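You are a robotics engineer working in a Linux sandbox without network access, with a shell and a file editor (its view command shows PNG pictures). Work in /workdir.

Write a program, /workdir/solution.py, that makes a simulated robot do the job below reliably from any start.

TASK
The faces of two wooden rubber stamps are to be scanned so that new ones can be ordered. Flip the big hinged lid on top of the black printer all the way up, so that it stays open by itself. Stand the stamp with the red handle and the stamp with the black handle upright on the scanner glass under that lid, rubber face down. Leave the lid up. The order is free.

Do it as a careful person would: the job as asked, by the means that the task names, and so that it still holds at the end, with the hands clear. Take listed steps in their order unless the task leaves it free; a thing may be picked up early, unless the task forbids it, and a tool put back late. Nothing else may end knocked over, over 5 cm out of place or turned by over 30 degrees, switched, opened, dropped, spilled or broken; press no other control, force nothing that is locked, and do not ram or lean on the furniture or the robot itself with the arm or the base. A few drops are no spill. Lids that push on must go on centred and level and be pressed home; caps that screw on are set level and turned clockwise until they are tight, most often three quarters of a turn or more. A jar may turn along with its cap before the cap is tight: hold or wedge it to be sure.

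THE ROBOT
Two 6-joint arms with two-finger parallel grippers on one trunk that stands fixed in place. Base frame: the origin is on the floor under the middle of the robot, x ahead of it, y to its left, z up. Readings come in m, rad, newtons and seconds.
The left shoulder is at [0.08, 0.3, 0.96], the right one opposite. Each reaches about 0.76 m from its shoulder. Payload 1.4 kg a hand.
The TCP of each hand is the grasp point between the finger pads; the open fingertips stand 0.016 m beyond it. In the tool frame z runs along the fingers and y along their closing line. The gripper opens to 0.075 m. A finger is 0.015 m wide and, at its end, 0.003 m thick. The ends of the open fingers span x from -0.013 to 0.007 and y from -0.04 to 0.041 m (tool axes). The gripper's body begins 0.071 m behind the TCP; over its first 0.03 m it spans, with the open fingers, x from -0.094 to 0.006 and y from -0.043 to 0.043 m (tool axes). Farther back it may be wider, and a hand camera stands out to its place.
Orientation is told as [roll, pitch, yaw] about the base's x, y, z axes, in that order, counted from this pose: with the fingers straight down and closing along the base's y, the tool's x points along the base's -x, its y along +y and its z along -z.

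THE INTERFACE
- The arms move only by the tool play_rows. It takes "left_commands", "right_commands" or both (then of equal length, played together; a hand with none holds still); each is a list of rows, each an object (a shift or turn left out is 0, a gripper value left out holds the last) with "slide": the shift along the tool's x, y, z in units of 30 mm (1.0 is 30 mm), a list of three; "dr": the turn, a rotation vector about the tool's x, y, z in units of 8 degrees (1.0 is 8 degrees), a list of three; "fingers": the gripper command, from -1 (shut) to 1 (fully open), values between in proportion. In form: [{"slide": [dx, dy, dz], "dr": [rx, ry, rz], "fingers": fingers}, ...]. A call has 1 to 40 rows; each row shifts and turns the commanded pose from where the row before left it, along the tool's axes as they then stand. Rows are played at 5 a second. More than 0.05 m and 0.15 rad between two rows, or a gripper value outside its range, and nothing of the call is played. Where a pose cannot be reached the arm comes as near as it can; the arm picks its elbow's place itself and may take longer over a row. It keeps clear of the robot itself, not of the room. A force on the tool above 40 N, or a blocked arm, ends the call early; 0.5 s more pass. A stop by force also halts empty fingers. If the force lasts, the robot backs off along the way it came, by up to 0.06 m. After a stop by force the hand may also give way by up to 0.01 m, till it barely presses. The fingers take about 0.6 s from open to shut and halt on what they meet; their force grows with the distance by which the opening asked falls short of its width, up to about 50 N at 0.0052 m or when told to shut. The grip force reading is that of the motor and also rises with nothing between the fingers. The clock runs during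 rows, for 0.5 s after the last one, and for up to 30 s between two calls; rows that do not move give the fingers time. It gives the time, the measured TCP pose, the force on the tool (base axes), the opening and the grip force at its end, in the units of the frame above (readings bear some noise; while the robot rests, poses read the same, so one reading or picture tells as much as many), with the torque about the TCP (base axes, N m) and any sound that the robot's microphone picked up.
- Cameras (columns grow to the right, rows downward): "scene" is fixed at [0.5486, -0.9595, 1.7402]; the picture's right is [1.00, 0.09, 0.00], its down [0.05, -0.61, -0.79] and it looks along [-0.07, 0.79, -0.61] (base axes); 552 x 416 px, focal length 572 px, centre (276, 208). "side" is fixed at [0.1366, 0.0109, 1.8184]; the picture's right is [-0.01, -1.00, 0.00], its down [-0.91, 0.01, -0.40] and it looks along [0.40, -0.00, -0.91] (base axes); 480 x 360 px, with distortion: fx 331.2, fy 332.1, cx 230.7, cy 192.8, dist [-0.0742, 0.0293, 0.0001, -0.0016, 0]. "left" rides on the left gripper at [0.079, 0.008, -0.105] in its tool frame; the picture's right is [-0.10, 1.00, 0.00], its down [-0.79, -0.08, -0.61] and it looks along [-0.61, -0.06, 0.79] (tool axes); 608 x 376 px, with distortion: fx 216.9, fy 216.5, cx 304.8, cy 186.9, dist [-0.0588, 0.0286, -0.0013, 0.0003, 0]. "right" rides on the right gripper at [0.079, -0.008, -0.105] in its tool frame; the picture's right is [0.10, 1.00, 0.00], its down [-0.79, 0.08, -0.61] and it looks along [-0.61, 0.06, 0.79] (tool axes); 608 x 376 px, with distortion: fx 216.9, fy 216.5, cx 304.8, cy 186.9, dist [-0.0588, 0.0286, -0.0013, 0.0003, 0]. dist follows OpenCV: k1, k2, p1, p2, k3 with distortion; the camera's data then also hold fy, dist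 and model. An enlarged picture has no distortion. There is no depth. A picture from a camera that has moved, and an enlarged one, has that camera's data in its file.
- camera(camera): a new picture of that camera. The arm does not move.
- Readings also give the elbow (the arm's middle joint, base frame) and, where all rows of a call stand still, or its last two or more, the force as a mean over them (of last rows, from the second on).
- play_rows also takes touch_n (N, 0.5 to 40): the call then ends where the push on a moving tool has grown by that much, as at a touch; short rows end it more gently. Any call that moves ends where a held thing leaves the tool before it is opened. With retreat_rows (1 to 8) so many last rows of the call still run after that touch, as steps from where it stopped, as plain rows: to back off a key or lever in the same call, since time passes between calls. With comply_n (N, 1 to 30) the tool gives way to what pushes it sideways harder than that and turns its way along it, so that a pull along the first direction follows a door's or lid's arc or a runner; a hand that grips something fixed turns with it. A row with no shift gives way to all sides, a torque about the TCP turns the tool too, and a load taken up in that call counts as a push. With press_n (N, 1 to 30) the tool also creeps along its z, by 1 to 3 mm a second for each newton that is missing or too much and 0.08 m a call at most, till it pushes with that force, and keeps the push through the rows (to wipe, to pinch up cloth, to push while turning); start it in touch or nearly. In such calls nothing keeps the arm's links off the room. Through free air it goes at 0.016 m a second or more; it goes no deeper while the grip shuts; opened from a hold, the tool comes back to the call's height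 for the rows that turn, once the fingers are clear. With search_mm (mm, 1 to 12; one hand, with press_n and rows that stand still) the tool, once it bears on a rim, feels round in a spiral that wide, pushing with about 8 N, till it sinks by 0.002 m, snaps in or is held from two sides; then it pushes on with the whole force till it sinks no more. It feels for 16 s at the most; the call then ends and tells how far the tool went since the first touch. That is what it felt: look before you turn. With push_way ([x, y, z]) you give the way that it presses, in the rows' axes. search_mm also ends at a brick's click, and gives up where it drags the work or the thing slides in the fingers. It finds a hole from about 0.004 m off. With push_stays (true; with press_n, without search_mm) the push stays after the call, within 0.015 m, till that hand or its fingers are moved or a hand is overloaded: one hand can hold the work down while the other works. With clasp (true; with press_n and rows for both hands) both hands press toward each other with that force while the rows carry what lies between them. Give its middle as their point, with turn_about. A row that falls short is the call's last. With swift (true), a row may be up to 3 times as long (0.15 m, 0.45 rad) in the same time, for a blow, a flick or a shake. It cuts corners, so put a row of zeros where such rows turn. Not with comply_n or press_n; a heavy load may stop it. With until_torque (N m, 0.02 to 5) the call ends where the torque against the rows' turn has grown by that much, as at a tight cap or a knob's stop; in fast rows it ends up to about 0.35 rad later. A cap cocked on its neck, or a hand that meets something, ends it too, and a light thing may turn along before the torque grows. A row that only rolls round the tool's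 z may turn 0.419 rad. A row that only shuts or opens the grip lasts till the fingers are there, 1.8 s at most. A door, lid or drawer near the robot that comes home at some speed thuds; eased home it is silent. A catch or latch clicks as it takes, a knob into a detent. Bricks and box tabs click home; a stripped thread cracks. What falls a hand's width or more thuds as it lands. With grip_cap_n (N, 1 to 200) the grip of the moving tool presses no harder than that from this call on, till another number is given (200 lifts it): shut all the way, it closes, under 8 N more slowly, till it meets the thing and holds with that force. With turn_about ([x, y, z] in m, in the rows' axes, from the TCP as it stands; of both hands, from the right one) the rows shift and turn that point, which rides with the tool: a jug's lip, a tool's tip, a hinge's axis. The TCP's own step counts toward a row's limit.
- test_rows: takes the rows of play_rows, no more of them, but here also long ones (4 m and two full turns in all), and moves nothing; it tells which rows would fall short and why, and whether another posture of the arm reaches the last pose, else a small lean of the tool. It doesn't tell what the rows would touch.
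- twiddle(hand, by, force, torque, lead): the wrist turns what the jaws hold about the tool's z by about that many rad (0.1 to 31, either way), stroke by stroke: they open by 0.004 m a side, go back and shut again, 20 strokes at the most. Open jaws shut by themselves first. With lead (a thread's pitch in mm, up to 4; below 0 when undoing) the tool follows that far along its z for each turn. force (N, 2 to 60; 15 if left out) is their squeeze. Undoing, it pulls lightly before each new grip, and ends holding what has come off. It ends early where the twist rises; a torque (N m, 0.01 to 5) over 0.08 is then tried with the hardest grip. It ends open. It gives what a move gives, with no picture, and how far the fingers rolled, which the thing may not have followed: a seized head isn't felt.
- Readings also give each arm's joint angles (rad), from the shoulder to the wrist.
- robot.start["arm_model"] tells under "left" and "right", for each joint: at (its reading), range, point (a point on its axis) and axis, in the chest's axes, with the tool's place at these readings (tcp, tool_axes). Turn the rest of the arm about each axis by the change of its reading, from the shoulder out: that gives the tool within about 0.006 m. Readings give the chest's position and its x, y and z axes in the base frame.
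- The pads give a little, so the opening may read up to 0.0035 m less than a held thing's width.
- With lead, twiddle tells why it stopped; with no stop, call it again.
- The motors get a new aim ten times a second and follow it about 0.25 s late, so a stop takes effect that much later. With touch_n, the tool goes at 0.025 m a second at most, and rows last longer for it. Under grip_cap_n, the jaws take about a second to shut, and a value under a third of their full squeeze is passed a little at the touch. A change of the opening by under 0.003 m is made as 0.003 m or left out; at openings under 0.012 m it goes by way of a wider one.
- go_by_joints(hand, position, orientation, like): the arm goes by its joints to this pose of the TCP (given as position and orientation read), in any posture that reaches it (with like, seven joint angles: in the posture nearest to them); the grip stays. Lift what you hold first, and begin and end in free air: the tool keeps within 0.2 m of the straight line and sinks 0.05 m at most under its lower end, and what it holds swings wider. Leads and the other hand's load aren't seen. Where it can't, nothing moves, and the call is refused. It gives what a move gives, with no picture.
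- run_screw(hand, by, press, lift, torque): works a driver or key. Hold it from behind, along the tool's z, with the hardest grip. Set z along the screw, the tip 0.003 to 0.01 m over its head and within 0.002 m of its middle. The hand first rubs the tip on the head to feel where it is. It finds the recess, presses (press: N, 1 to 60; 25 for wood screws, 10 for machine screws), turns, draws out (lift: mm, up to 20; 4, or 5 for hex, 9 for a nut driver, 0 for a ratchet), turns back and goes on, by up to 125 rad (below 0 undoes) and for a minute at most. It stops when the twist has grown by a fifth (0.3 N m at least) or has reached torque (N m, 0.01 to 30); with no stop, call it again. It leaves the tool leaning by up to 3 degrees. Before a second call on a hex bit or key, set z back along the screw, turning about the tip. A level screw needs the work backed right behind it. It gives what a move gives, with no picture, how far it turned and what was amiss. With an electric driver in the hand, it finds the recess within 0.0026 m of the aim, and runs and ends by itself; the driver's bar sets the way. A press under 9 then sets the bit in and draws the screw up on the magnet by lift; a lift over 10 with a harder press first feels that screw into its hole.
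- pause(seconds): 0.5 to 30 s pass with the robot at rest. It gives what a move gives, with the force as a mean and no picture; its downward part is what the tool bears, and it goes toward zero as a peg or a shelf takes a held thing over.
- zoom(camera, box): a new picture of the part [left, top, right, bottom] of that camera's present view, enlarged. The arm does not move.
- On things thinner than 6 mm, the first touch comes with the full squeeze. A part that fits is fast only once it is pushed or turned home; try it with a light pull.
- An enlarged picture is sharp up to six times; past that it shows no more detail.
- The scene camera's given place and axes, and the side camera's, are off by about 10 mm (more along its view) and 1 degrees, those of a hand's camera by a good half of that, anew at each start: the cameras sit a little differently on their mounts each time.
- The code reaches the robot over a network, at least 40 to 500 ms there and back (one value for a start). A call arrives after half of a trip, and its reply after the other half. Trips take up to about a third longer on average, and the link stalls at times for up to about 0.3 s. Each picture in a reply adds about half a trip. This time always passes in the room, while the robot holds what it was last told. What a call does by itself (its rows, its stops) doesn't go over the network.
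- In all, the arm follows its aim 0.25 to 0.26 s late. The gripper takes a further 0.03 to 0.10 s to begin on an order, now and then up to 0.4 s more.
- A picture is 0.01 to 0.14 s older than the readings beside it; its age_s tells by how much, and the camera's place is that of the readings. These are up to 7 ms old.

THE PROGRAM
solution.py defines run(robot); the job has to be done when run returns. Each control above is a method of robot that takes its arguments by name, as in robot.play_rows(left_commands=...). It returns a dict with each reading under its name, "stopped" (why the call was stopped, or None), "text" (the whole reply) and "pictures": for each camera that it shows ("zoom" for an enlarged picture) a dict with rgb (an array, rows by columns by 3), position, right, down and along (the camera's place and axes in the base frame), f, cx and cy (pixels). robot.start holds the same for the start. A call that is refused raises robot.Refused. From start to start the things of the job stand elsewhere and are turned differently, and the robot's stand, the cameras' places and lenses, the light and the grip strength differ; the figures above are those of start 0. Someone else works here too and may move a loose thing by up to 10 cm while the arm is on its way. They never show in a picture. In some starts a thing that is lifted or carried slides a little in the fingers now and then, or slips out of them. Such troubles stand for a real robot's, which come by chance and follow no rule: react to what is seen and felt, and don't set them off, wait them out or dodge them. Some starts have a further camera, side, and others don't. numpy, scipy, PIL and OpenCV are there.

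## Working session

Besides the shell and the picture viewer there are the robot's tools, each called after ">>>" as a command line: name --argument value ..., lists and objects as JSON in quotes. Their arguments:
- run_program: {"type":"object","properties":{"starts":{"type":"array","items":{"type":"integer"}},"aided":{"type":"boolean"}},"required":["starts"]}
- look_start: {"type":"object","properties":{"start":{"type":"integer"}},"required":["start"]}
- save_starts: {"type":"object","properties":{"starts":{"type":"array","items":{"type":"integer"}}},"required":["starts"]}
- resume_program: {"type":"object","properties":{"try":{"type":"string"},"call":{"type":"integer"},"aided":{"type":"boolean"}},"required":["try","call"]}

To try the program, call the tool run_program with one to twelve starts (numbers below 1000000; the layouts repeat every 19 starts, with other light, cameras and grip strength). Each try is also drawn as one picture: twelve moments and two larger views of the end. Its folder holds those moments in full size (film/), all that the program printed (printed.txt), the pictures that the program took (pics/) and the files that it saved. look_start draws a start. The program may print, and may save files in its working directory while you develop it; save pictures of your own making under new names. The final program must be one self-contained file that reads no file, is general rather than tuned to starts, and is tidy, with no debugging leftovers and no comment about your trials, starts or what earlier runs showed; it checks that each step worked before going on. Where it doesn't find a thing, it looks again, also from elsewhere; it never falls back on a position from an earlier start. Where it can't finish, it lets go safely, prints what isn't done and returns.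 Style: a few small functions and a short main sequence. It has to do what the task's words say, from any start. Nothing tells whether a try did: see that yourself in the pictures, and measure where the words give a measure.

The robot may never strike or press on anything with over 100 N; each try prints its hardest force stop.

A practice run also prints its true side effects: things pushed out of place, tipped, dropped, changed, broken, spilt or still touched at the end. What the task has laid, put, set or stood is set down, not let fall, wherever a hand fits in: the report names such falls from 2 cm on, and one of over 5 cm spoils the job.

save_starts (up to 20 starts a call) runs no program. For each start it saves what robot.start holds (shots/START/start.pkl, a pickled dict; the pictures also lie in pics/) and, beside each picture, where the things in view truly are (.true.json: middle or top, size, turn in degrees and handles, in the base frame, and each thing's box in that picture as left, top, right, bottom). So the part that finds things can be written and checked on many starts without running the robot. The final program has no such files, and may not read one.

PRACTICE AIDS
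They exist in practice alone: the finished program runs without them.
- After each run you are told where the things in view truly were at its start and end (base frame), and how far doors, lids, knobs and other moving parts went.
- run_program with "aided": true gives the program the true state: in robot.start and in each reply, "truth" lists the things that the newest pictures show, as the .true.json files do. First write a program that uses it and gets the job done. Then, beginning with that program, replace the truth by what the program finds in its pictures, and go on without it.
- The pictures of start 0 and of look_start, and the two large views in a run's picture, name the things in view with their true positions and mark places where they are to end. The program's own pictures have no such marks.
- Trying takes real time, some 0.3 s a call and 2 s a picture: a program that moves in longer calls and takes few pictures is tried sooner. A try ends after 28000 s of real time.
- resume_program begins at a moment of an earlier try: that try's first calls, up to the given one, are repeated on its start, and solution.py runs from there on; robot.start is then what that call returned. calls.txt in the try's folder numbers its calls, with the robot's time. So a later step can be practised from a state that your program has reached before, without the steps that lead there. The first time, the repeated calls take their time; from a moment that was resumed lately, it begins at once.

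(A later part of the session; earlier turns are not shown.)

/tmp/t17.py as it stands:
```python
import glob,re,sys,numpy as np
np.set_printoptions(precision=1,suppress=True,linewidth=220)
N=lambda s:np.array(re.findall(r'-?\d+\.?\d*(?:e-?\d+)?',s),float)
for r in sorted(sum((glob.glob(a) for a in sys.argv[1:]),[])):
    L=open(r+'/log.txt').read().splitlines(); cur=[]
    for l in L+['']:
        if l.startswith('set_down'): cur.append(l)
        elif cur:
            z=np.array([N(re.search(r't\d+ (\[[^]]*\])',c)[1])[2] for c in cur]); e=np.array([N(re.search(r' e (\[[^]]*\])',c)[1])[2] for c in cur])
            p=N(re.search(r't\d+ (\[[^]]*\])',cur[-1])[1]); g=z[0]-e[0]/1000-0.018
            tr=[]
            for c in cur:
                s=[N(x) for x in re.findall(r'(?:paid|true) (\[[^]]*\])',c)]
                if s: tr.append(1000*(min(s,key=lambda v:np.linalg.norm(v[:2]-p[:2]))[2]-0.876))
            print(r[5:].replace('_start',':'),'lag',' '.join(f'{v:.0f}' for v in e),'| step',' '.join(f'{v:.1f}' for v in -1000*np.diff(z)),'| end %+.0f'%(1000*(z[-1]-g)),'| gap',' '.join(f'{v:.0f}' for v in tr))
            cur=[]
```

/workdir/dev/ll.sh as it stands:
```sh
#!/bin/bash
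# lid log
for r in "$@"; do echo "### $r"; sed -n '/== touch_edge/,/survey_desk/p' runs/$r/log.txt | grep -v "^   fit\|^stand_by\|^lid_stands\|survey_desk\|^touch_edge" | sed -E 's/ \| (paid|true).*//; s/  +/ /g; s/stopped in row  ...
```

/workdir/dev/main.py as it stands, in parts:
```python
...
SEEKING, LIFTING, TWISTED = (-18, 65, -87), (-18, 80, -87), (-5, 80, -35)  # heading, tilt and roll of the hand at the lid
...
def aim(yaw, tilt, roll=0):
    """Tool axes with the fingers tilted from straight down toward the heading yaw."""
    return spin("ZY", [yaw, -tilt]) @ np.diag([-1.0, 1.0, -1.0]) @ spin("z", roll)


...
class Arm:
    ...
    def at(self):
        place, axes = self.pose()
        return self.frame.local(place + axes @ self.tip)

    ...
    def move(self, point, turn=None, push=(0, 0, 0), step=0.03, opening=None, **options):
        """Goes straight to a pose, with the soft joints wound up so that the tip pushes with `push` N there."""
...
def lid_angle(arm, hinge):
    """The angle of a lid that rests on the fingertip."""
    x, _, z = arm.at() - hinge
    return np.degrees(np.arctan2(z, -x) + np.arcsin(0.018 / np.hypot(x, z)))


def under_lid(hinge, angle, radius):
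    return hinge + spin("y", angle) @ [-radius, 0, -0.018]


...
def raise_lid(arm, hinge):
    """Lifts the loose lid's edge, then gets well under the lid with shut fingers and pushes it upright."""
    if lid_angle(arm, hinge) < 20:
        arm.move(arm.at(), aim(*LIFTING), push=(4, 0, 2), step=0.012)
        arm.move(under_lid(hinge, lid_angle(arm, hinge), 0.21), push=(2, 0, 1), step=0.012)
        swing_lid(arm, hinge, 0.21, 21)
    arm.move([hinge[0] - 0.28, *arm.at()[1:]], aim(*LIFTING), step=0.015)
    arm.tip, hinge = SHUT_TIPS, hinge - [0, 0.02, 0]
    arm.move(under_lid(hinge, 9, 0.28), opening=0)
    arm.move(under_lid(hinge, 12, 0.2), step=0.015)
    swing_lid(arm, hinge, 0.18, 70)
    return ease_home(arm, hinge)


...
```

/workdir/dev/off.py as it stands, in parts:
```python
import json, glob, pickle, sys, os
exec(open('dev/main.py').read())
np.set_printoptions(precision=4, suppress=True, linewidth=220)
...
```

```bash
cd /workdir && python3 /tmp/t17.py 'runs/041_*'; dev/ll.sh 041_start2000 041_start75 | cut -c1-170
```

```text
041:2000 lag -0 6 9 13 | step 17.6 0.4 0.4 | end -1 | gap 18 1 1 0
041:2000 lag -0 7 11 14 | step 17.0 0.2 0.8 | end -0 | gap 19 2 2 1
041:2007 lag -2 7 11 16 | step 14.6 -0.0 -1.1 | end +2 | gap 15 0 1 1
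041:2007 lag 0 5 9 14 | step 18.8 -0.1 -0.5 | end -0 | gap 19 0 0 1
041:2008 lag 5 10 9 13 16 | step 19.5 4.6 0.7 0.1 | end -2 | gap 25 5 0 0 0
041:2008 lag 6 12 10 12 16 | step 18.0 5.3 2.3 -0.1 | end -2 | gap 26 8 3 1 1
041:62 lag 3 8 10 13 | step 18.7 2.2 0.5 | end -1 | gap 22 3 1 0
041:62 lag 3 7 10 14 | step 20.0 1.0 0.3 | end -0 | gap 23 2 2 1
041:69 lag 1 8 12 16 | step 17.3 -0.3 0.4 | end +2 | gap 18 1 1 1
041:69 lag 2 8 9 12 16 | step 17.5 3.1 0.8 0.2 | end -2 | gap 22 4 2 1 1
041:75 lag 2 8 12 15 | step 17.5 0.3 0.7 | end +1 | gap 19 1 1 1
041:75 lag 2 8 11 16 | step 17.8 0.6 -0.3 | end +2 | gap 19 1 1 1
### 041_start2000
== touch_edge -0.01320865950342624
12 x pr:533 t54 [ 0.0026 -0.0864 0.0095] e [-21.6 -9.1 -30.2] F [-16. -4. 2.] el104 lid 5.4 0.844
== pr True
raise_lid:578 t55 [ 0.002 -0.0863 0.0099] e [-10.6 -3.5 -23.2] F [-3. 1. -4.] el104 lid 5.4 0.844
raise_lid:579 t56 [ 0.005 -0.0882 -0.005 ] e [-28.7 -2.3 -24. ] F [-23. -4. 4.] el98 lid 2.4 0.847
sw:558 t57 [ 0.019 -0.0869 0.0023] e [-16.1 -1.3 -60.1] F [-5. -0. -8.] el96 lid 4.0 0.847
sw:558 t58 [ 0.0292 -0.0855 0.0344] e [-12.3 -0.6 -61.5] F [ -5. -0. -10.] el94 lid 11.5 0.847
sw:558 t60 [ 0.0419 -0.0852 0.076 ] e [ -9.7 -0.2 -60.2] F [-10. -4. -6.] el90 lid 23.1 0.847
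raise_lid:581 t62 [-0.0363 -0.0841 0.069 ] e [ 2.3 1.4 -6.8] F [ 4. 1. -0.] el111 lid 23.6 0.847
raise_lid:583 t63 [-0.0378 -0.1022 0.0347] e [-0.2 2.9 3.2] F [-2. 0. 4.] el116 lid 23.6 0.847
raise_lid:584 t65 [ 0.0405 -0.1042 0.0339] e [-1.9 0.9 4.4] F [-7. -4. 4.] el96 lid 23.6 0.847
sw:558 t66 [ 0.0649 -0.1024 0.0578] e [-11.5 1.3 -34.1] F [-9. -3. -3.] el88 lid 29.1 0.847
sw:558 t68 [ 0.0822 -0.0979 0.0715] e [ -5.6 5.6 -55.7] F [ 5. 5. -11.] el90 lid 30.3 0.847
sw:558 t69 [ 0.0927 -0.0959 0.0882] e [ -5.1 8.2 -71.8] F [-3. 2. -1.] el91 lid 33.2 0.847
sw:558 t70 [ 0.1051 -0.0963 0.1102] e [ -3.4 9.6 -78.8] F [ 2. 4. -9.] el91 lid 41.2 0.847
sw:558 t71 [ 0.1231 -0.0972 0.1342] e [ -1.4 12. -73.5] F [-9. 1. -9.] el89 lid 51.6 0.847
sw:558 t73 [ 0.1474 -0.0983 0.1551] e [ -1.4 15.6 -55.7] F [-5. 1. -4.] el82 lid 63.0 0.847
sw:558 t74 [ 0.1723 -0.0991 0.1678] e [ -3.2 19.5 -33.1] F [-14. 1. -1.] el72 lid 73.2 0.847
ease_home:568 t82 [ 0.1952 -0.0972 0.1738] e [-3.5 1.9 5.7] F [-11. -2. 1.] el60 lid 81.4 0.847
ease_home:568 t83 [ 0.197 -0.0973 0.174 ] e [-3.6 1.8 5.9] F [-19. -4. 1.] el59 lid 82.0 0.847
ease_home:568 t84 [ 0.1988 -0.0973 0.1745] e [-3.8 1.8 6.3] F [-17. -4. 1.] el58 lid 82.7 0.847
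ease_home:568 t85 [ 0.2014 -0.0973 0.1756] e [-3.2 1.8 7.4] F [-12. -2. 2.] el57 lid 83.5 0.847
ease_home:568 t86 [ 0.2031 -0.0973 0.1756] e [-3.5 1.8 7.4] F [-12. -2. 0.] el56 lid 84.1 0.847
ease_home:568 t87 [ 0.2058 -0.0969 0.1758] e [-2.8 2.2 7.6] F [-19. -4. 3.] el54 lid 85.1 0.847
ease_home:568 t88 [ 0.2075 -0.0972 0.1766] e [-3.1 2. 8.4] F [-13. -2. 0.] el53 lid 85.6 0.847
ease_home:568 t89 [ 0.2093 -0.0974 0.1767] e [-3.4 1.7 8.5] F [-12. -2. 0.] el52 lid 86.3 0.847
ease_home:568 t90 [ 0.2116 -0.0972 0.177 ] e [-3.1 1.9 8.8] F [-13. -3. 0.] el50 lid 87.1 0.847
ease_home:568 t91 [ 0.2135 -0.0973 0.1776] e [-3.2 1.9 9.3] F [-13. -2. -0.] el48 lid 87.7 0.847
ease_home:568 t92 [ 0.2151 -0.0971 0.1776] e [-3.6 2.1 9.3] F [-12. -2. -1.] el47 lid 88.0 0.847
ease_home:568 t93 [ 0.2163 -0.0968 0.1774] e [-4.4 2.4 9. ] F [-24. -3. -0.] el46 lid 88.0 0.849
ease_home:568 t94 [ 0.2158 -0.0962 0.1786] e [-6.9 3.1 9.9] F [ 1. 1. -1.] el46 STOP2 the force on the tool passed its limit at 40 N (the reading lid 88.0 0.849
== raise_lid True
open_lid:600 t96 [ 0.16 -0.0996 0.1644] e [ 4.2 -3.5 -13.6] F [11. 2. -2.] el78 lid 88.0 0.849
open_lid:602 t98 [-0.0602 -0.0906 0.1164] e [ 1.2 -5.1 -8.8] F [ 0. -1. -2.] el98 lid 88.0 0.849
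== lid_stands True
open_lid:606 t103 [ 0.3851 -0.3274 1.006 ] e [ 5.1 -7.5 6.1] F [5. 0. 1.] el113 lid 88.0 0.849
== lid_stands True
== measure_stamp ([0.99, 0.61], ('black', array([0.478 , 0.2274, 0.7212]), array([ 0.07, -0.04, 1. ])))
== measure_stamp ([0.99], ('red', array([0.5679, 0.2049, 0.7131]), array([ 0.07, -0.04, 1. ])))
== measure_stamp ([0.11], None)
### 041_start75
== touch_edge -0.008566379463411879
15 x pr:533 t71 [ 0.0016 -0.0826 0.0073] e [-20.9 -7. -28.5] F [-19. -4. 2.] el105 lid 7.8 0.842
== pr True
raise_lid:578 t72 [ 0.001 -0.0828 0.0081] e [-10.8 -4.2 -23.3] F [-6. -2. -4.] el104 lid 7.8 0.842
raise_lid:579 t74 [ 0.0155 -0.0819 -0.0022] e [-24.4 2.5 -18.5] F [-23. -5. 5.] el97 lid 6.0 0.849
sw:558 t75 [ 0.0153 -0.0825 -0.0022] e [-26.3 3.4 -67.1] F [-12. 0. -7.] el96 lid 5.5 0.849
sw:558 t77 [ 0.0175 -0.0826 0.0183] e [-29. 3. -78.6] F [-20. -1. -6.] el95 lid 10.2 0.849
sw:558 t78 [ 0.0476 -0.0839 0.0799] e [ -9. 0.1 -55.8] F [-1. 1. -8.] el91 lid 27.0 0.849
raise_lid:581 t81 [-0.031 -0.0828 0.0771] e [ 2.5 1.4 -2.8] F [ 6. 4. -2.] el111 lid 27.4 0.849
raise_lid:583 t82 [-0.0345 -0.1036 0.0261] e [-1.6 1.5 5. ] F [-2. -1. 3.] el116 lid 27.4 0.849
raise_lid:584 t84 [ 0.0448 -0.1044 0.0243] e [-2.3 0.6 5.2] F [-6. -2. 3.] el95 lid 27.4 0.849
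sw:558 t86 [ 0.072 -0.1019 0.0512] e [ -9.6 1.3 -32.1] F [-6. -2. -3.] el87 lid 27.6 0.849
sw:558 t88 [ 0.0877 -0.0983 0.0609] e [ -6.6 5. -57.2] F [ 3. 4. -9.] el89 lid 28.2 0.849
sw:558 t89 [ 0.0956 -0.0984 0.0751] e [ -7.3 5.3 -76.3] F [ 2. 3. -10.] el90 lid 33.0 0.849
sw:558 t91 [ 0.1072 -0.0987 0.0929] e [ -4.3 6.3 -88.6] F [-3. 0. -8.] el90 lid 39.6 0.849
sw:558 t92 [ 0.1233 -0.1004 0.1182] e [ -0.6 7.6 -85.2] F [ 0. 2. -10.] el87 lid 48.8 0.849
sw:558 t93 [ 0.1466 -0.1025 0.1451] e [ -0.2 9.9 -62.8] F [-9. -1. -4.] el82 lid 59.8 0.849
sw:558 t95 [ 0.1774 -0.1044 0.1622] e [ -2.6 13.6 -31.1] F [-3. 1. -3.] el70 lid 70.5 0.849
ease_home:568 t104 [ 0.2005 -0.1038 0.1696] e [-2.8 0.5 7.1] F [-3. -1. -1.] el57 lid 77.7 0.849
ease_home:568 t105 [ 0.2019 -0.1039 0.1697] e [-3.4 0.4 7.2] F [-12. -2. 0.] el56 lid 78.2 0.849
ease_home:568 t106 [ 0.2036 -0.104 0.1704] e [-3.7 0.3 7.9] F [-10. -1. 0.] el55 lid 78.8 0.849
ease_home:568 t108 [ 0.2056 -0.104 0.1708] e [-3.8 0.3 8.3] F [-14. -2. 0.] el54 lid 79.3 0.849
ease_home:568 t109 [ 0.2075 -0.1041 0.1716] e [-3.9 0.2 9. ] F [-6. -1. 0.] el52 lid 80.0 0.849
ease_home:568 t110 [ 0.2093 -0.104 0.1716] e [-4.1 0.3 9. ] F [-15. -2. 1.] el51 lid 80.4 0.849
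ease_home:568 t111 [ 0.2112 -0.1042 0.1725] e [-4.2 0.2 9.9] F [-13. -2. 2.] el50 lid 81.1 0.849
ease_home:568 t112 [ 0.2129 -0.104 0.1726] e [-4.5 0.3 10. ] F [-14. -1. 1.] el48 lid 81.6 0.849
ease_home:568 t114 [ 0.2152 -0.1042 0.1731] e [-4.2 0.1 10.5] F [-13. -3. 1.] el47 lid 82.3 0.849
ease_home:568 t115 [ 0.2172 -0.1042 0.1735] e [-4.2 0.2 10.9] F [-12. -2. 1.] el45 lid 82.9 0.849
ease_home:568 t116 [ 0.2192 -0.1043 0.1743] e [-4.2 0.1 11.7] F [-12. -2. 1.] el44 lid 83.4 0.849
ease_home:568 t117 [ 0.2208 -0.1042 0.1744] e [-4.6 0.1 11.7] F [-12. -3. 1.] el42 lid 84.0 0.849
ease_home:568 t118 [ 0.2235 -0.1042 0.1743] e [-3.9 0.2 11.6] F [-18. -3. 1.] el39 lid 84.7 0.849
ease_home:568 t120 [ 0.2248 -0.1042 0.1752] e [-4.5 0.2 12.5] F [-12. -3. 1.] el38 lid 85.1 0.849
ease_home:568 t121 [ 0.2269 -0.1041 0.1754] e [-4.4 0.3 12.7] F [-11. -2. 1.] el35 lid 85.8 0.849
ease_home:568 t122 [ 0.2284 -0.1044 0.1756] e [-5. -0. 12.9] F [-10. -2. 2.] el34 lid 86.1 0.849
ease_home:568 t123 [ 0.2313 -0.1044 0.1756] e [-4. 0. 12.9] F [-17. -3. 2.] el30 lid 86.8 0.849
ease_home:568 t124 [ 0.2338 -0.1043 0.1763] e [-3.5 0.2 13.6] F [-2. -1. 2.] el25 lid 87.5 0.849
ease_home:568 t126 [ 0.2349 -0.1042 0.1766] e [-3.7 0.3 13.9] F [0. 0. 2.] el23 lid 87.5 0.849
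ease_home:568 t127 [ 0.2349 -0.1042 0.1768] e [-3.6 0.7 14.2] F [1. 1. 2.] el23 lid 87.5 0.849
ease_home:568 t128 [ 0.2349 -0.1042 0.1767] e [-3.1 1.1 14.2] F [1. 0. 1.] el23 lid 87.5 0.849
ease_home:568 t129 [ 0.235 -0.1043 0.1767] e [-3.2 1.1 14.3] F [0. 1. 0.] el23 lid 87.5 0.849
ease_home:568 t130 [ 0.235 -0.1043 0.1766] e [-3.6 1.4 14.3] F [1. 1. 2.] el23 lid 87.6 0.849
== raise_lid True
open_lid:600 t132 [ 0.1732 -0.1066 0.1456] e [ -1.8 -2.3 -30.2] F [-4. -2. 1.] el73 STOP6 the arm was blocked; the commanded pose is now the measured lid 87.6 0.849
open_lid:602 t135 [-0.0587 -0.0855 0.109 ] e [ 1.4 -0.1 -5.9] F [-2. -4. -4.] el101 lid 87.6 0.849
== lid_stands True
open_lid:606 t140 [ 0.3849 -0.3198 1.0031] e [5. 0.2 3.1] F [0. 1. 1.] el115 lid 87.6 0.849
== lid_stands True
== measure_stamp ([0.99], ('red', array([0.3832, 0.1413, 0.7292]), array([ 0.07, -0.02, 1. ])))
== measure_stamp ([0.92], ('black', array([0.4526, 0.1768, 0.7275]), array([ 0.08, -0.03, 1. ])))
== measure_stamp ([0.44, 0.43], None)
```

```bash
cd /workdir && for r in 041_start2008 041_start2007 041_start62 041_start69; do dev/ll.sh $r | grep -v "measure_stamp\|lid_stands" | awk '/^ease_home/{l2=l1; l1=$0; next} {if(l1!=""){print l2; print l1; l1=""} print}' | cut -c1-170; done; grep -h "^prise_lid" runs/041_start75/log.txt | sed -E 's/ \| (paid|true).*//; s/  +/ /g' | cut -c1-200
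```

```text
### 041_start2008
== touch_edge -0.0072268546167116475
17 x pr:533 t82 [ 0.0053 -0.0643 0.0089] e [ -27.2 -3.7 -108.6] F [-12. 2. -8.] el136 lid 5.8 0.796
== pr True
raise_lid:578 t85 [ 0.0059 -0.0661 0.0197] e [-10.1 -7.7 -12.2] F [-8. -3. 2.] el123 lid 9.0 0.796
raise_lid:579 t86 [ 0.0261 -0.0648 -0.0012] e [-14.9 -2.2 -27.3] F [-7. -2. 0.] el116 lid 5.1 0.796
sw:558 t88 [ 0.0309 -0.0649 0.0151] e [-13.5 -1.1 -49.7] F [-4. -0. -7.] el115 lid 8.6 0.796
sw:558 t90 [ 0.0399 -0.0653 0.0438] e [-12. -2.4 -55.8] F [-5. -1. -8.] el113 lid 15.9 0.796
sw:558 t91 [ 0.0488 -0.065 0.0711] e [-10.1 -2.6 -53.2] F [-3. 0. -4.] el111 lid 23.6 0.796
raise_lid:581 t94 [-0.0298 -0.0644 0.0673] e [ 2.6 0.9 -3.7] F [ 5. 2. -2.] el130 lid 23.9 0.796
raise_lid:583 t95 [-0.0321 -0.0844 0.0288] e [-0.4 0.6 3.6] F [2. 1. 4.] el134 lid 23.9 0.796
raise_lid:584 t97 [ 0.046 -0.0835 0.0266] e [-2.5 1.3 3.4] F [-5. -1. 1.] el115 lid 23.9 0.796
sw:558 t100 [ 0.0719 -0.0809 0.0584] e [-11.1 1.5 -25.4] F [-12. -3. -3.] el108 lid 29.0 0.799
sw:558 t101 [ 0.09 -0.0784 0.0781] e [ -6.7 4.3 -40.7] F [ 2. 4. -3.] el109 lid 31.1 0.799
sw:558 t103 [ 0.1025 -0.0792 0.0841] e [ -8.1 3.5 -64.6] F [-2. 2. -7.] el110 lid 34.3 0.799
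sw:558 t104 [ 0.1113 -0.0801 0.0999] e [ -7. 2.6 -77.4] F [-3. 2. -8.] el109 lid 40.2 0.799
sw:558 t106 [ 0.1266 -0.0808 0.1218] e [ -3.1 3.3 -77.2] F [-4. -0. -6.] el107 lid 49.1 0.799
sw:558 t107 [ 0.1487 -0.0823 0.1427] e [ -1.7 5. -63.5] F [-11. -1. -1.] el102 lid 59.6 0.799
sw:558 t109 [ 0.177 -0.0848 0.1592] e [ -2.8 7.1 -38. ] F [-12. -1. -0.] el94 lid 71.1 0.799
ease_home:568 t135 [ 0.2255 -0.0867 0.1717] e [-5.1 -1.9 11.9] F [-10. -1. 2.] el74 lid 88.0 0.799
ease_home:568 t136 [ 0.226 -0.0865 0.1712] e [-6.6 -1.8 11.4] F [-19. -2. 0.] el74 lid 88.0 0.799
== raise_lid True
open_lid:600 t138 [ 0.167 -0.0888 0.1574] e [ 1.1 -2.2 -13.5] F [ 7. 0. -3.] el97 lid 88.0 0.799
open_lid:602 t141 [-0.0604 -0.0659 0.1071] e [ 0.1 -0.6 -11.8] F [ 0. -2. -4.] el119 lid 88.0 0.799
open_lid:606 t147 [ 0.3825 -0.3197 0.997 ] e [ 2.6 0.3 -2.9] F [4. 0. 2.] el116 lid 88.0 0.799
### 041_start2007
== touch_edge -0.01218897608730338
7 x pr:533 t54 [ 0.0157 -0.0251 0.0236] e [-14.6 14.6 -35.3] F [-2. 6. -5.] el135 lid 11.0 0.739
== pr True
raise_lid:578 t55 [ 0.0115 -0.0272 0.0171] e [-14.8 -24.6 -30.9] F [ 1. 0. -0.] el132 STOP3 the held thing left the tool; the commanded pose is now the lid 11.0 0.739
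raise_lid:579 t57 [ 0.0344 -0.0401 0.0225] e [-3.1 -0.6 -0.8] F [-4. -3. 1.] el116 lid 9.3 0.74
sw:558 t59 [ 0.0384 -0.0402 0.0473] e [ -5.4 0.5 -36.4] F [-4. -1. -8.] el114 lid 15.4 0.74
sw:558 t61 [ 0.0425 -0.0407 0.0635] e [ -7. 0. -41.5] F [-1. 2. -7.] el112 lid 20.0 0.74
raise_lid:581 t63 [-0.0328 -0.0419 0.0647] e [ 4. -1.2 1.1] F [ 3. 2. -2.] el126 lid 20.6 0.74
raise_lid:583 t64 [-0.0334 -0.0596 0.0395] e [3.1 2.5 7.6] F [ 0. 4. -0.] el131 lid 20.6 0.74
raise_lid:584 t66 [ 0.038 -0.0635 0.0389] e [-5.4 -1.6 9. ] F [-13. -7. 4.] el118 lid 20.6 0.74
sw:558 t68 [ 0.0626 -0.0588 0.081 ] e [-15.6 1.3 -7.9] F [-12. -2. -3.] el112 lid 30.3 0.744
sw:558 t70 [ 0.0886 -0.0577 0.0906] e [ -8. 3.2 -34.2] F [ 0. 4. -6.] el117 lid 33.1 0.744
sw:558 t71 [ 0.0995 -0.0596 0.0996] e [-10.4 2.2 -53.2] F [-3. 3. -6.] el118 lid 37.4 0.744
sw:558 t73 [ 0.1117 -0.061 0.1194] e [ -8.1 2.8 -59.2] F [-5. 1. -4.] el118 lid 45.5 0.744
sw:558 t74 [ 0.1312 -0.0628 0.1425] e [ -5.5 5.2 -54.5] F [-8. 0. -3.] el116 lid 56.4 0.744
sw:558 t76 [ 0.1578 -0.0656 0.1619] e [ -5.6 8. -38.8] F [-9. 0. -1.] el111 lid 68.5 0.744
sw:558 t77 [ 0.1752 -0.0671 0.1699] e [ -5. 10. -27.5] F [-10. -1. -1.] el107 lid 75.7 0.744
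ease_home:568 t94 [ 0.2082 -0.0676 0.1768] e [-7.6 -0.6 6.7] F [-14. -2. 1.] el96 lid 88.0 0.744
ease_home:568 t96 [ 0.2084 -0.0676 0.1765] e [-9.4 -0.7 6.4] F [-19. -3. 1.] el96 lid 88.0 0.744
== raise_lid True
open_lid:600 t98 [ 0.1508 -0.0734 0.1735] e [ 2.5 -5.6 -3.1] F [ 6. 2. -4.] el114 lid 88.0 0.744
open_lid:602 t100 [-0.0597 -0.0457 0.1207] e [-0.2 -4.1 -4.9] F [-2. -5. -2.] el112 lid 88.0 0.744
open_lid:606 t106 [ 0.3807 -0.3214 0.9973] e [ 0.8 -1.4 -2.7] F [1. 0. 0.] el118 lid 88.0 0.744
### 041_start62
== touch_edge -0.013533016398298387
12 x pr:533 t58 [ 0.0014 -0.0878 0.0118] e [-21.9 -9.9 -28.6] F [-18. -4. 2.] el104 lid 6.0 0.843
== pr True
raise_lid:578 t59 [ 0.0009 -0.088 0.0123] e [-10.4 -3.4 -22.9] F [-1. 4. -6.] el103 lid 6.0 0.843
raise_lid:579 t60 [ 0.0041 -0.0903 -0.0044] e [-29.2 -3.8 -25.1] F [-22. -4. 3.] el98 lid 2.5 0.846
sw:558 t62 [ 0.0207 -0.0875 0.0056] e [-14.5 -1.8 -57.2] F [-3. 0. -8.] el96 lid 4.9 0.846
sw:558 t63 [ 0.0298 -0.0858 0.0378] e [-11.8 -0.8 -59.1] F [-3. 1. -8.] el94 lid 12.5 0.846
sw:558 t65 [ 0.0421 -0.0855 0.0748] e [ -9.2 -0.6 -60. ] F [-10. -3. -7.] el90 lid 22.8 0.846
raise_lid:581 t67 [-0.0368 -0.0854 0.0685] e [ 2.1 0.5 -6.1] F [ 6. 2. -2.] el111 lid 23.3 0.846
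raise_lid:583 t68 [-0.0367 -0.1035 0.0362] e [1.2 1.5 5. ] F [-1. -0. 2.] el116 lid 23.3 0.846
raise_lid:584 t70 [ 0.0405 -0.1034 0.0343] e [-1.6 1.6 5.1] F [-8. -4. 3.] el96 lid 23.3 0.846
sw:558 t72 [ 0.0687 -0.0998 0.0791] e [ -7.7 4.1 -14. ] F [-14. -4. -2.] el87 lid 33.3 0.849
sw:558 t74 [ 0.0915 -0.098 0.0929] e [ -4. 6.5 -33.8] F [ 7. 6. -6.] el91 lid 34.5 0.849
sw:558 t75 [ 0.1037 -0.0985 0.0944] e [ -6.6 6.9 -60.8] F [ 1. 4. -6.] el91 lid 36.7 0.849
sw:558 t76 [ 0.1106 -0.0992 0.1027] e [ -5.6 7.6 -81.1] F [-9. -1. -4.] el91 lid 40.4 0.849
sw:558 t78 [ 0.123 -0.101 0.1266] e [ -0.1 8.6 -81.6] F [-8. -1. -6.] el88 lid 49.5 0.849
sw:558 t79 [ 0.1449 -0.1024 0.1482] e [ 0.5 11.9 -65.9] F [-16. -2. -4.] el83 lid 60.7 0.849
sw:558 t80 [ 0.174 -0.1039 0.1648] e [ -1.2 16.2 -37.4] F [-17. -1. 0.] el72 lid 72.9 0.849
ease_home:568 t100 [ 0.2162 -0.1026 0.1746] e [-2.2 1.5 9.4] F [-20. -3. 1.] el48 lid 88.0 0.849
ease_home:568 t101 [ 0.2165 -0.1027 0.1742] e [-3.9 1.4 9. ] F [-28. -4. -0.] el47 lid 88.0 0.849
== raise_lid True
open_lid:600 t103 [ 0.1588 -0.1034 0.1587] e [ 2.2 -0.7 -15.2] F [ 5. 0. -2.] el79 lid 88.0 0.849
open_lid:602 t105 [-0.0598 -0.0864 0.1142] e [ 0.8 -1.2 -10.8] F [ 1. 0. -3.] el98 lid 88.0 0.849
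open_lid:606 t110 [ 0.383 -0.3193 0.9975] e [ 3. 0.7 -2.4] F [ 6. -0. 2.] el116 lid 88.0 0.849
### 041_start69
== touch_edge -0.013840391993470402
7 x pr:533 t51 [ 0.0158 -0.0256 0.024 ] e [-14. 14.7 -34.5] F [-1. 7. -6.] el135 lid 11.2 0.739
== pr True
raise_lid:578 t52 [ 0.0118 -0.0279 0.0166] e [-14.2 -25. -31.9] F [ 0. 1. -1.] el131 STOP3 the held thing left the tool; the commanded pose is now the lid 11.2 0.739
raise_lid:579 t54 [ 0.0324 -0.0402 0.021 ] e [-3.4 -0.3 -2.2] F [-5. -2. 2.] el116 lid 8.9 0.74
sw:558 t56 [ 0.0367 -0.0404 0.0452] e [ -4.8 1. -36.9] F [ 0. 2. -10.] el113 lid 14.7 0.74
sw:558 t58 [ 0.0414 -0.0408 0.0651] e [ -6.7 0.2 -40.5] F [ -3. 0. -10.] el112 lid 20.4 0.74
raise_lid:581 t60 [-0.036 -0.0437 0.0642] e [ 2.5 -2.6 -1. ] F [ 4. 3. -1.] el127 lid 21.1 0.74
raise_lid:583 t61 [-0.039 -0.0614 0.04 ] e [-0.8 1.2 7.9] F [-0. 0. 4.] el132 lid 21.1 0.74
raise_lid:584 t63 [ 0.0367 -0.0653 0.0408] e [-5.1 -2.8 10.8] F [-10. -5. 2.] el118 lid 21.1 0.74
sw:558 t65 [ 0.0636 -0.0599 0.0848] e [-13.5 1. -5.9] F [-14. -3. -0.] el112 lid 31.3 0.744
sw:558 t67 [ 0.089 -0.0589 0.0916] e [ -7.9 2.8 -34.9] F [-2. 4. -6.] el117 lid 33.8 0.744
sw:558 t68 [ 0.1022 -0.0609 0.1023] e [ -7.2 1.6 -51.8] F [-2. 4. -7.] el118 lid 39.0 0.744
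sw:558 t69 [ 0.1141 -0.0623 0.1213] e [ -7.3 2.5 -57.7] F [-6. 2. -7.] el118 lid 46.9 0.744
sw:558 t71 [ 0.1328 -0.0642 0.1421] e [ -5.7 4.7 -54.1] F [-9. 0. -6.] el116 lid 57.2 0.744
sw:558 t72 [ 0.1588 -0.0666 0.16 ] e [ -5.2 7.7 -40. ] F [-9. 0. -0.] el111 lid 69.2 0.744
sw:558 t73 [ 0.1726 -0.068 0.1666] e [ -5.9 9.5 -30.8] F [-12. -0. 0.] el107 lid 75.0 0.744
ease_home:568 t91 [ 0.2068 -0.0686 0.1736] e [-7.3 -0.7 6.7] F [-18. -3. 1.] el96 lid 88.0 0.744
ease_home:568 t92 [ 0.2078 -0.0686 0.174 ] e [-8.3 -0.6 7. ] F [-17. -4. 1.] el96 lid 88.0 0.745
== raise_lid True
open_lid:600 t94 [ 0.1507 -0.075 0.1719] e [ 3. -6.2 -2.1] F [ 4. 1. -2.] el114 lid 88.0 0.745
open_lid:602 t97 [-0.0588 -0.0434 0.1258] e [ 0.8 -1.4 0. ] F [ 3. 2. -0.] el110 lid 88.0 0.745
open_lid:606 t103 [ 0.3823 -0.3227 0.998 ] e [ 2.4 -2.7 -2. ] F [-1. 2. -2.] el117 lid 88.0 0.745
prise_lid:525 t42 [-0.0053 -0.0844 -0.0284] e [-3.5 2. 31.5] [-2. -3. -2.] F [-10. 1. 9.] w 0.0598 el98 lid 0.0 piv [0.839, -0.102]
prise_lid:528 t45 [-0.0048 -0.0841 -0.027 ] e [-16.2 -5.5 -11.2] [-5. 3. -2.] F [-6. 3. 0.] w 0.0601 el98 lid 0.0 piv [0.839, -0.102]
prise_lid:533 t46 [-0.0024 -0.0828 -0.0261] e [-18.3 -7.8 -39.3] [-5. 8. -2.] F [-8. -1. -0.] w 0.0603 el105 lid 0.1 piv [0.839, -0.102]
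prise_lid:533 t49 [-0.0007 -0.0815 -0.02 ] e [-23.4 2.6 -62.4] [-6. 11. 0.] F [-9. 3. -5.] w 0.0601 el120 lid 2.5 piv [0.84, -0.102]
prise_lid:533 t50 [-0.001 -0.0817 -0.0197] e [-22.1 1.8 -60.1] [-5. 10. 1.] F [-6. 1. -9.] w 0.0603 el120 lid 2.5 piv [0.84, -0.102]
prise_lid:533 t52 [-0.0014 -0.0833 -0.0157] e [-21.2 -8.1 -36.3] [-5. 8. -2.] F [-14. -3. 1.] w 0.0603 el106 lid 2.5 piv [0.84, -0.102]
prise_lid:533 t55 [-0.001 -0.0815 -0.0199] e [-23.2 2.6 -72. ] [-6. 13. 1.] F [-7. 3. -4.] w 0.0603 el119 lid 2.6 piv [0.84, -0.102]
prise_lid:533 t56 [-0.0009 -0.0815 -0.0196] e [-23.9 1.3 -74.9] [-7. 14. 1.] F [-6. 2. -3.] w 0.0603 el119 lid 2.6 piv [0.84, -0.102]
prise_lid:533 t58 [-0.0012 -0.0828 -0.0139] e [-21.2 -7.7 -34.7] [-5. 7. -3.] F [-15. -4. 0.] w 0.0603 el105 lid 2.9 piv [0.84, -0.102]
prise_lid:533 t60 [-0.0011 -0.0812 -0.0178] e [-23.5 3.1 -71.5] [-6. 13. 1.] F [-6. 1. -8.] w 0.0603 el119 lid 2.9 piv [0.84, -0.102]
prise_lid:533 t62 [-0.0007 -0.0813 -0.0172] e [-25.4 0.9 -89.9] [-8. 16. 1.] F [-6. 1. -8.] w 0.0603 el120 lid 2.9 piv [0.84, -0.102]
prise_lid:533 t64 [-0.0011 -0.0823 -0.0094] e [-21.6 -7.2 -32.7] [-4. 6. -3.] F [-19. -5. 2.] w 0.0603 el106 lid 4.1 piv [0.84, -0.102]
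prise_lid:533 t67 [-0.0008 -0.081 -0.0135] e [-23.1 3.4 -71.5] [-6. 13. 1.] F [-1. 5. -9.] w 0.0603 el119 lid 3.9 piv [0.84, -0.102]
prise_lid:533 t69 [ 0.0016 -0.081 -0.0044] e [-25.2 1.1 -97.5] [-8. 17. 1.] F [-14. -1. -3.] w 0.0601 el120 lid 5.9 piv [0.841, -0.102]
prise_lid:533 t71 [ 0.0016 -0.0826 0.0073] e [-20.9 -7. -28.5] [-4. 6. -3.] F [-19. -4. 2.] w 0.0603 el105 lid 7.8 piv [0.842, -0.102]
```

```bash
cd /workdir && python3 - <<'E'
s=open('dev/main.py').read()
old="""        arm.move(arm.at(), aim(*LIFTING), push=(4, 0, 2), step=0.012)
        arm.move(under_lid(hinge, lid_angle(arm, hinge), 0.21), push=(2, 0, 1), step=0.012)
"""
new="""        arm.move(arm.at(), aim(*LIFTING), push=(4, 0, 4), step=0.012)
        arm.move(under_lid(hinge, lid_angle(arm, hinge) + 3, 0.215), push=(2, 0, 6), step=0.012)
"""
assert old in s
s=s.replace(old,new)
open('dev/main.py','w').write(s)
E
cat dev/main.py dev/wrap.py > solution.py
```

```text
(no output)
```

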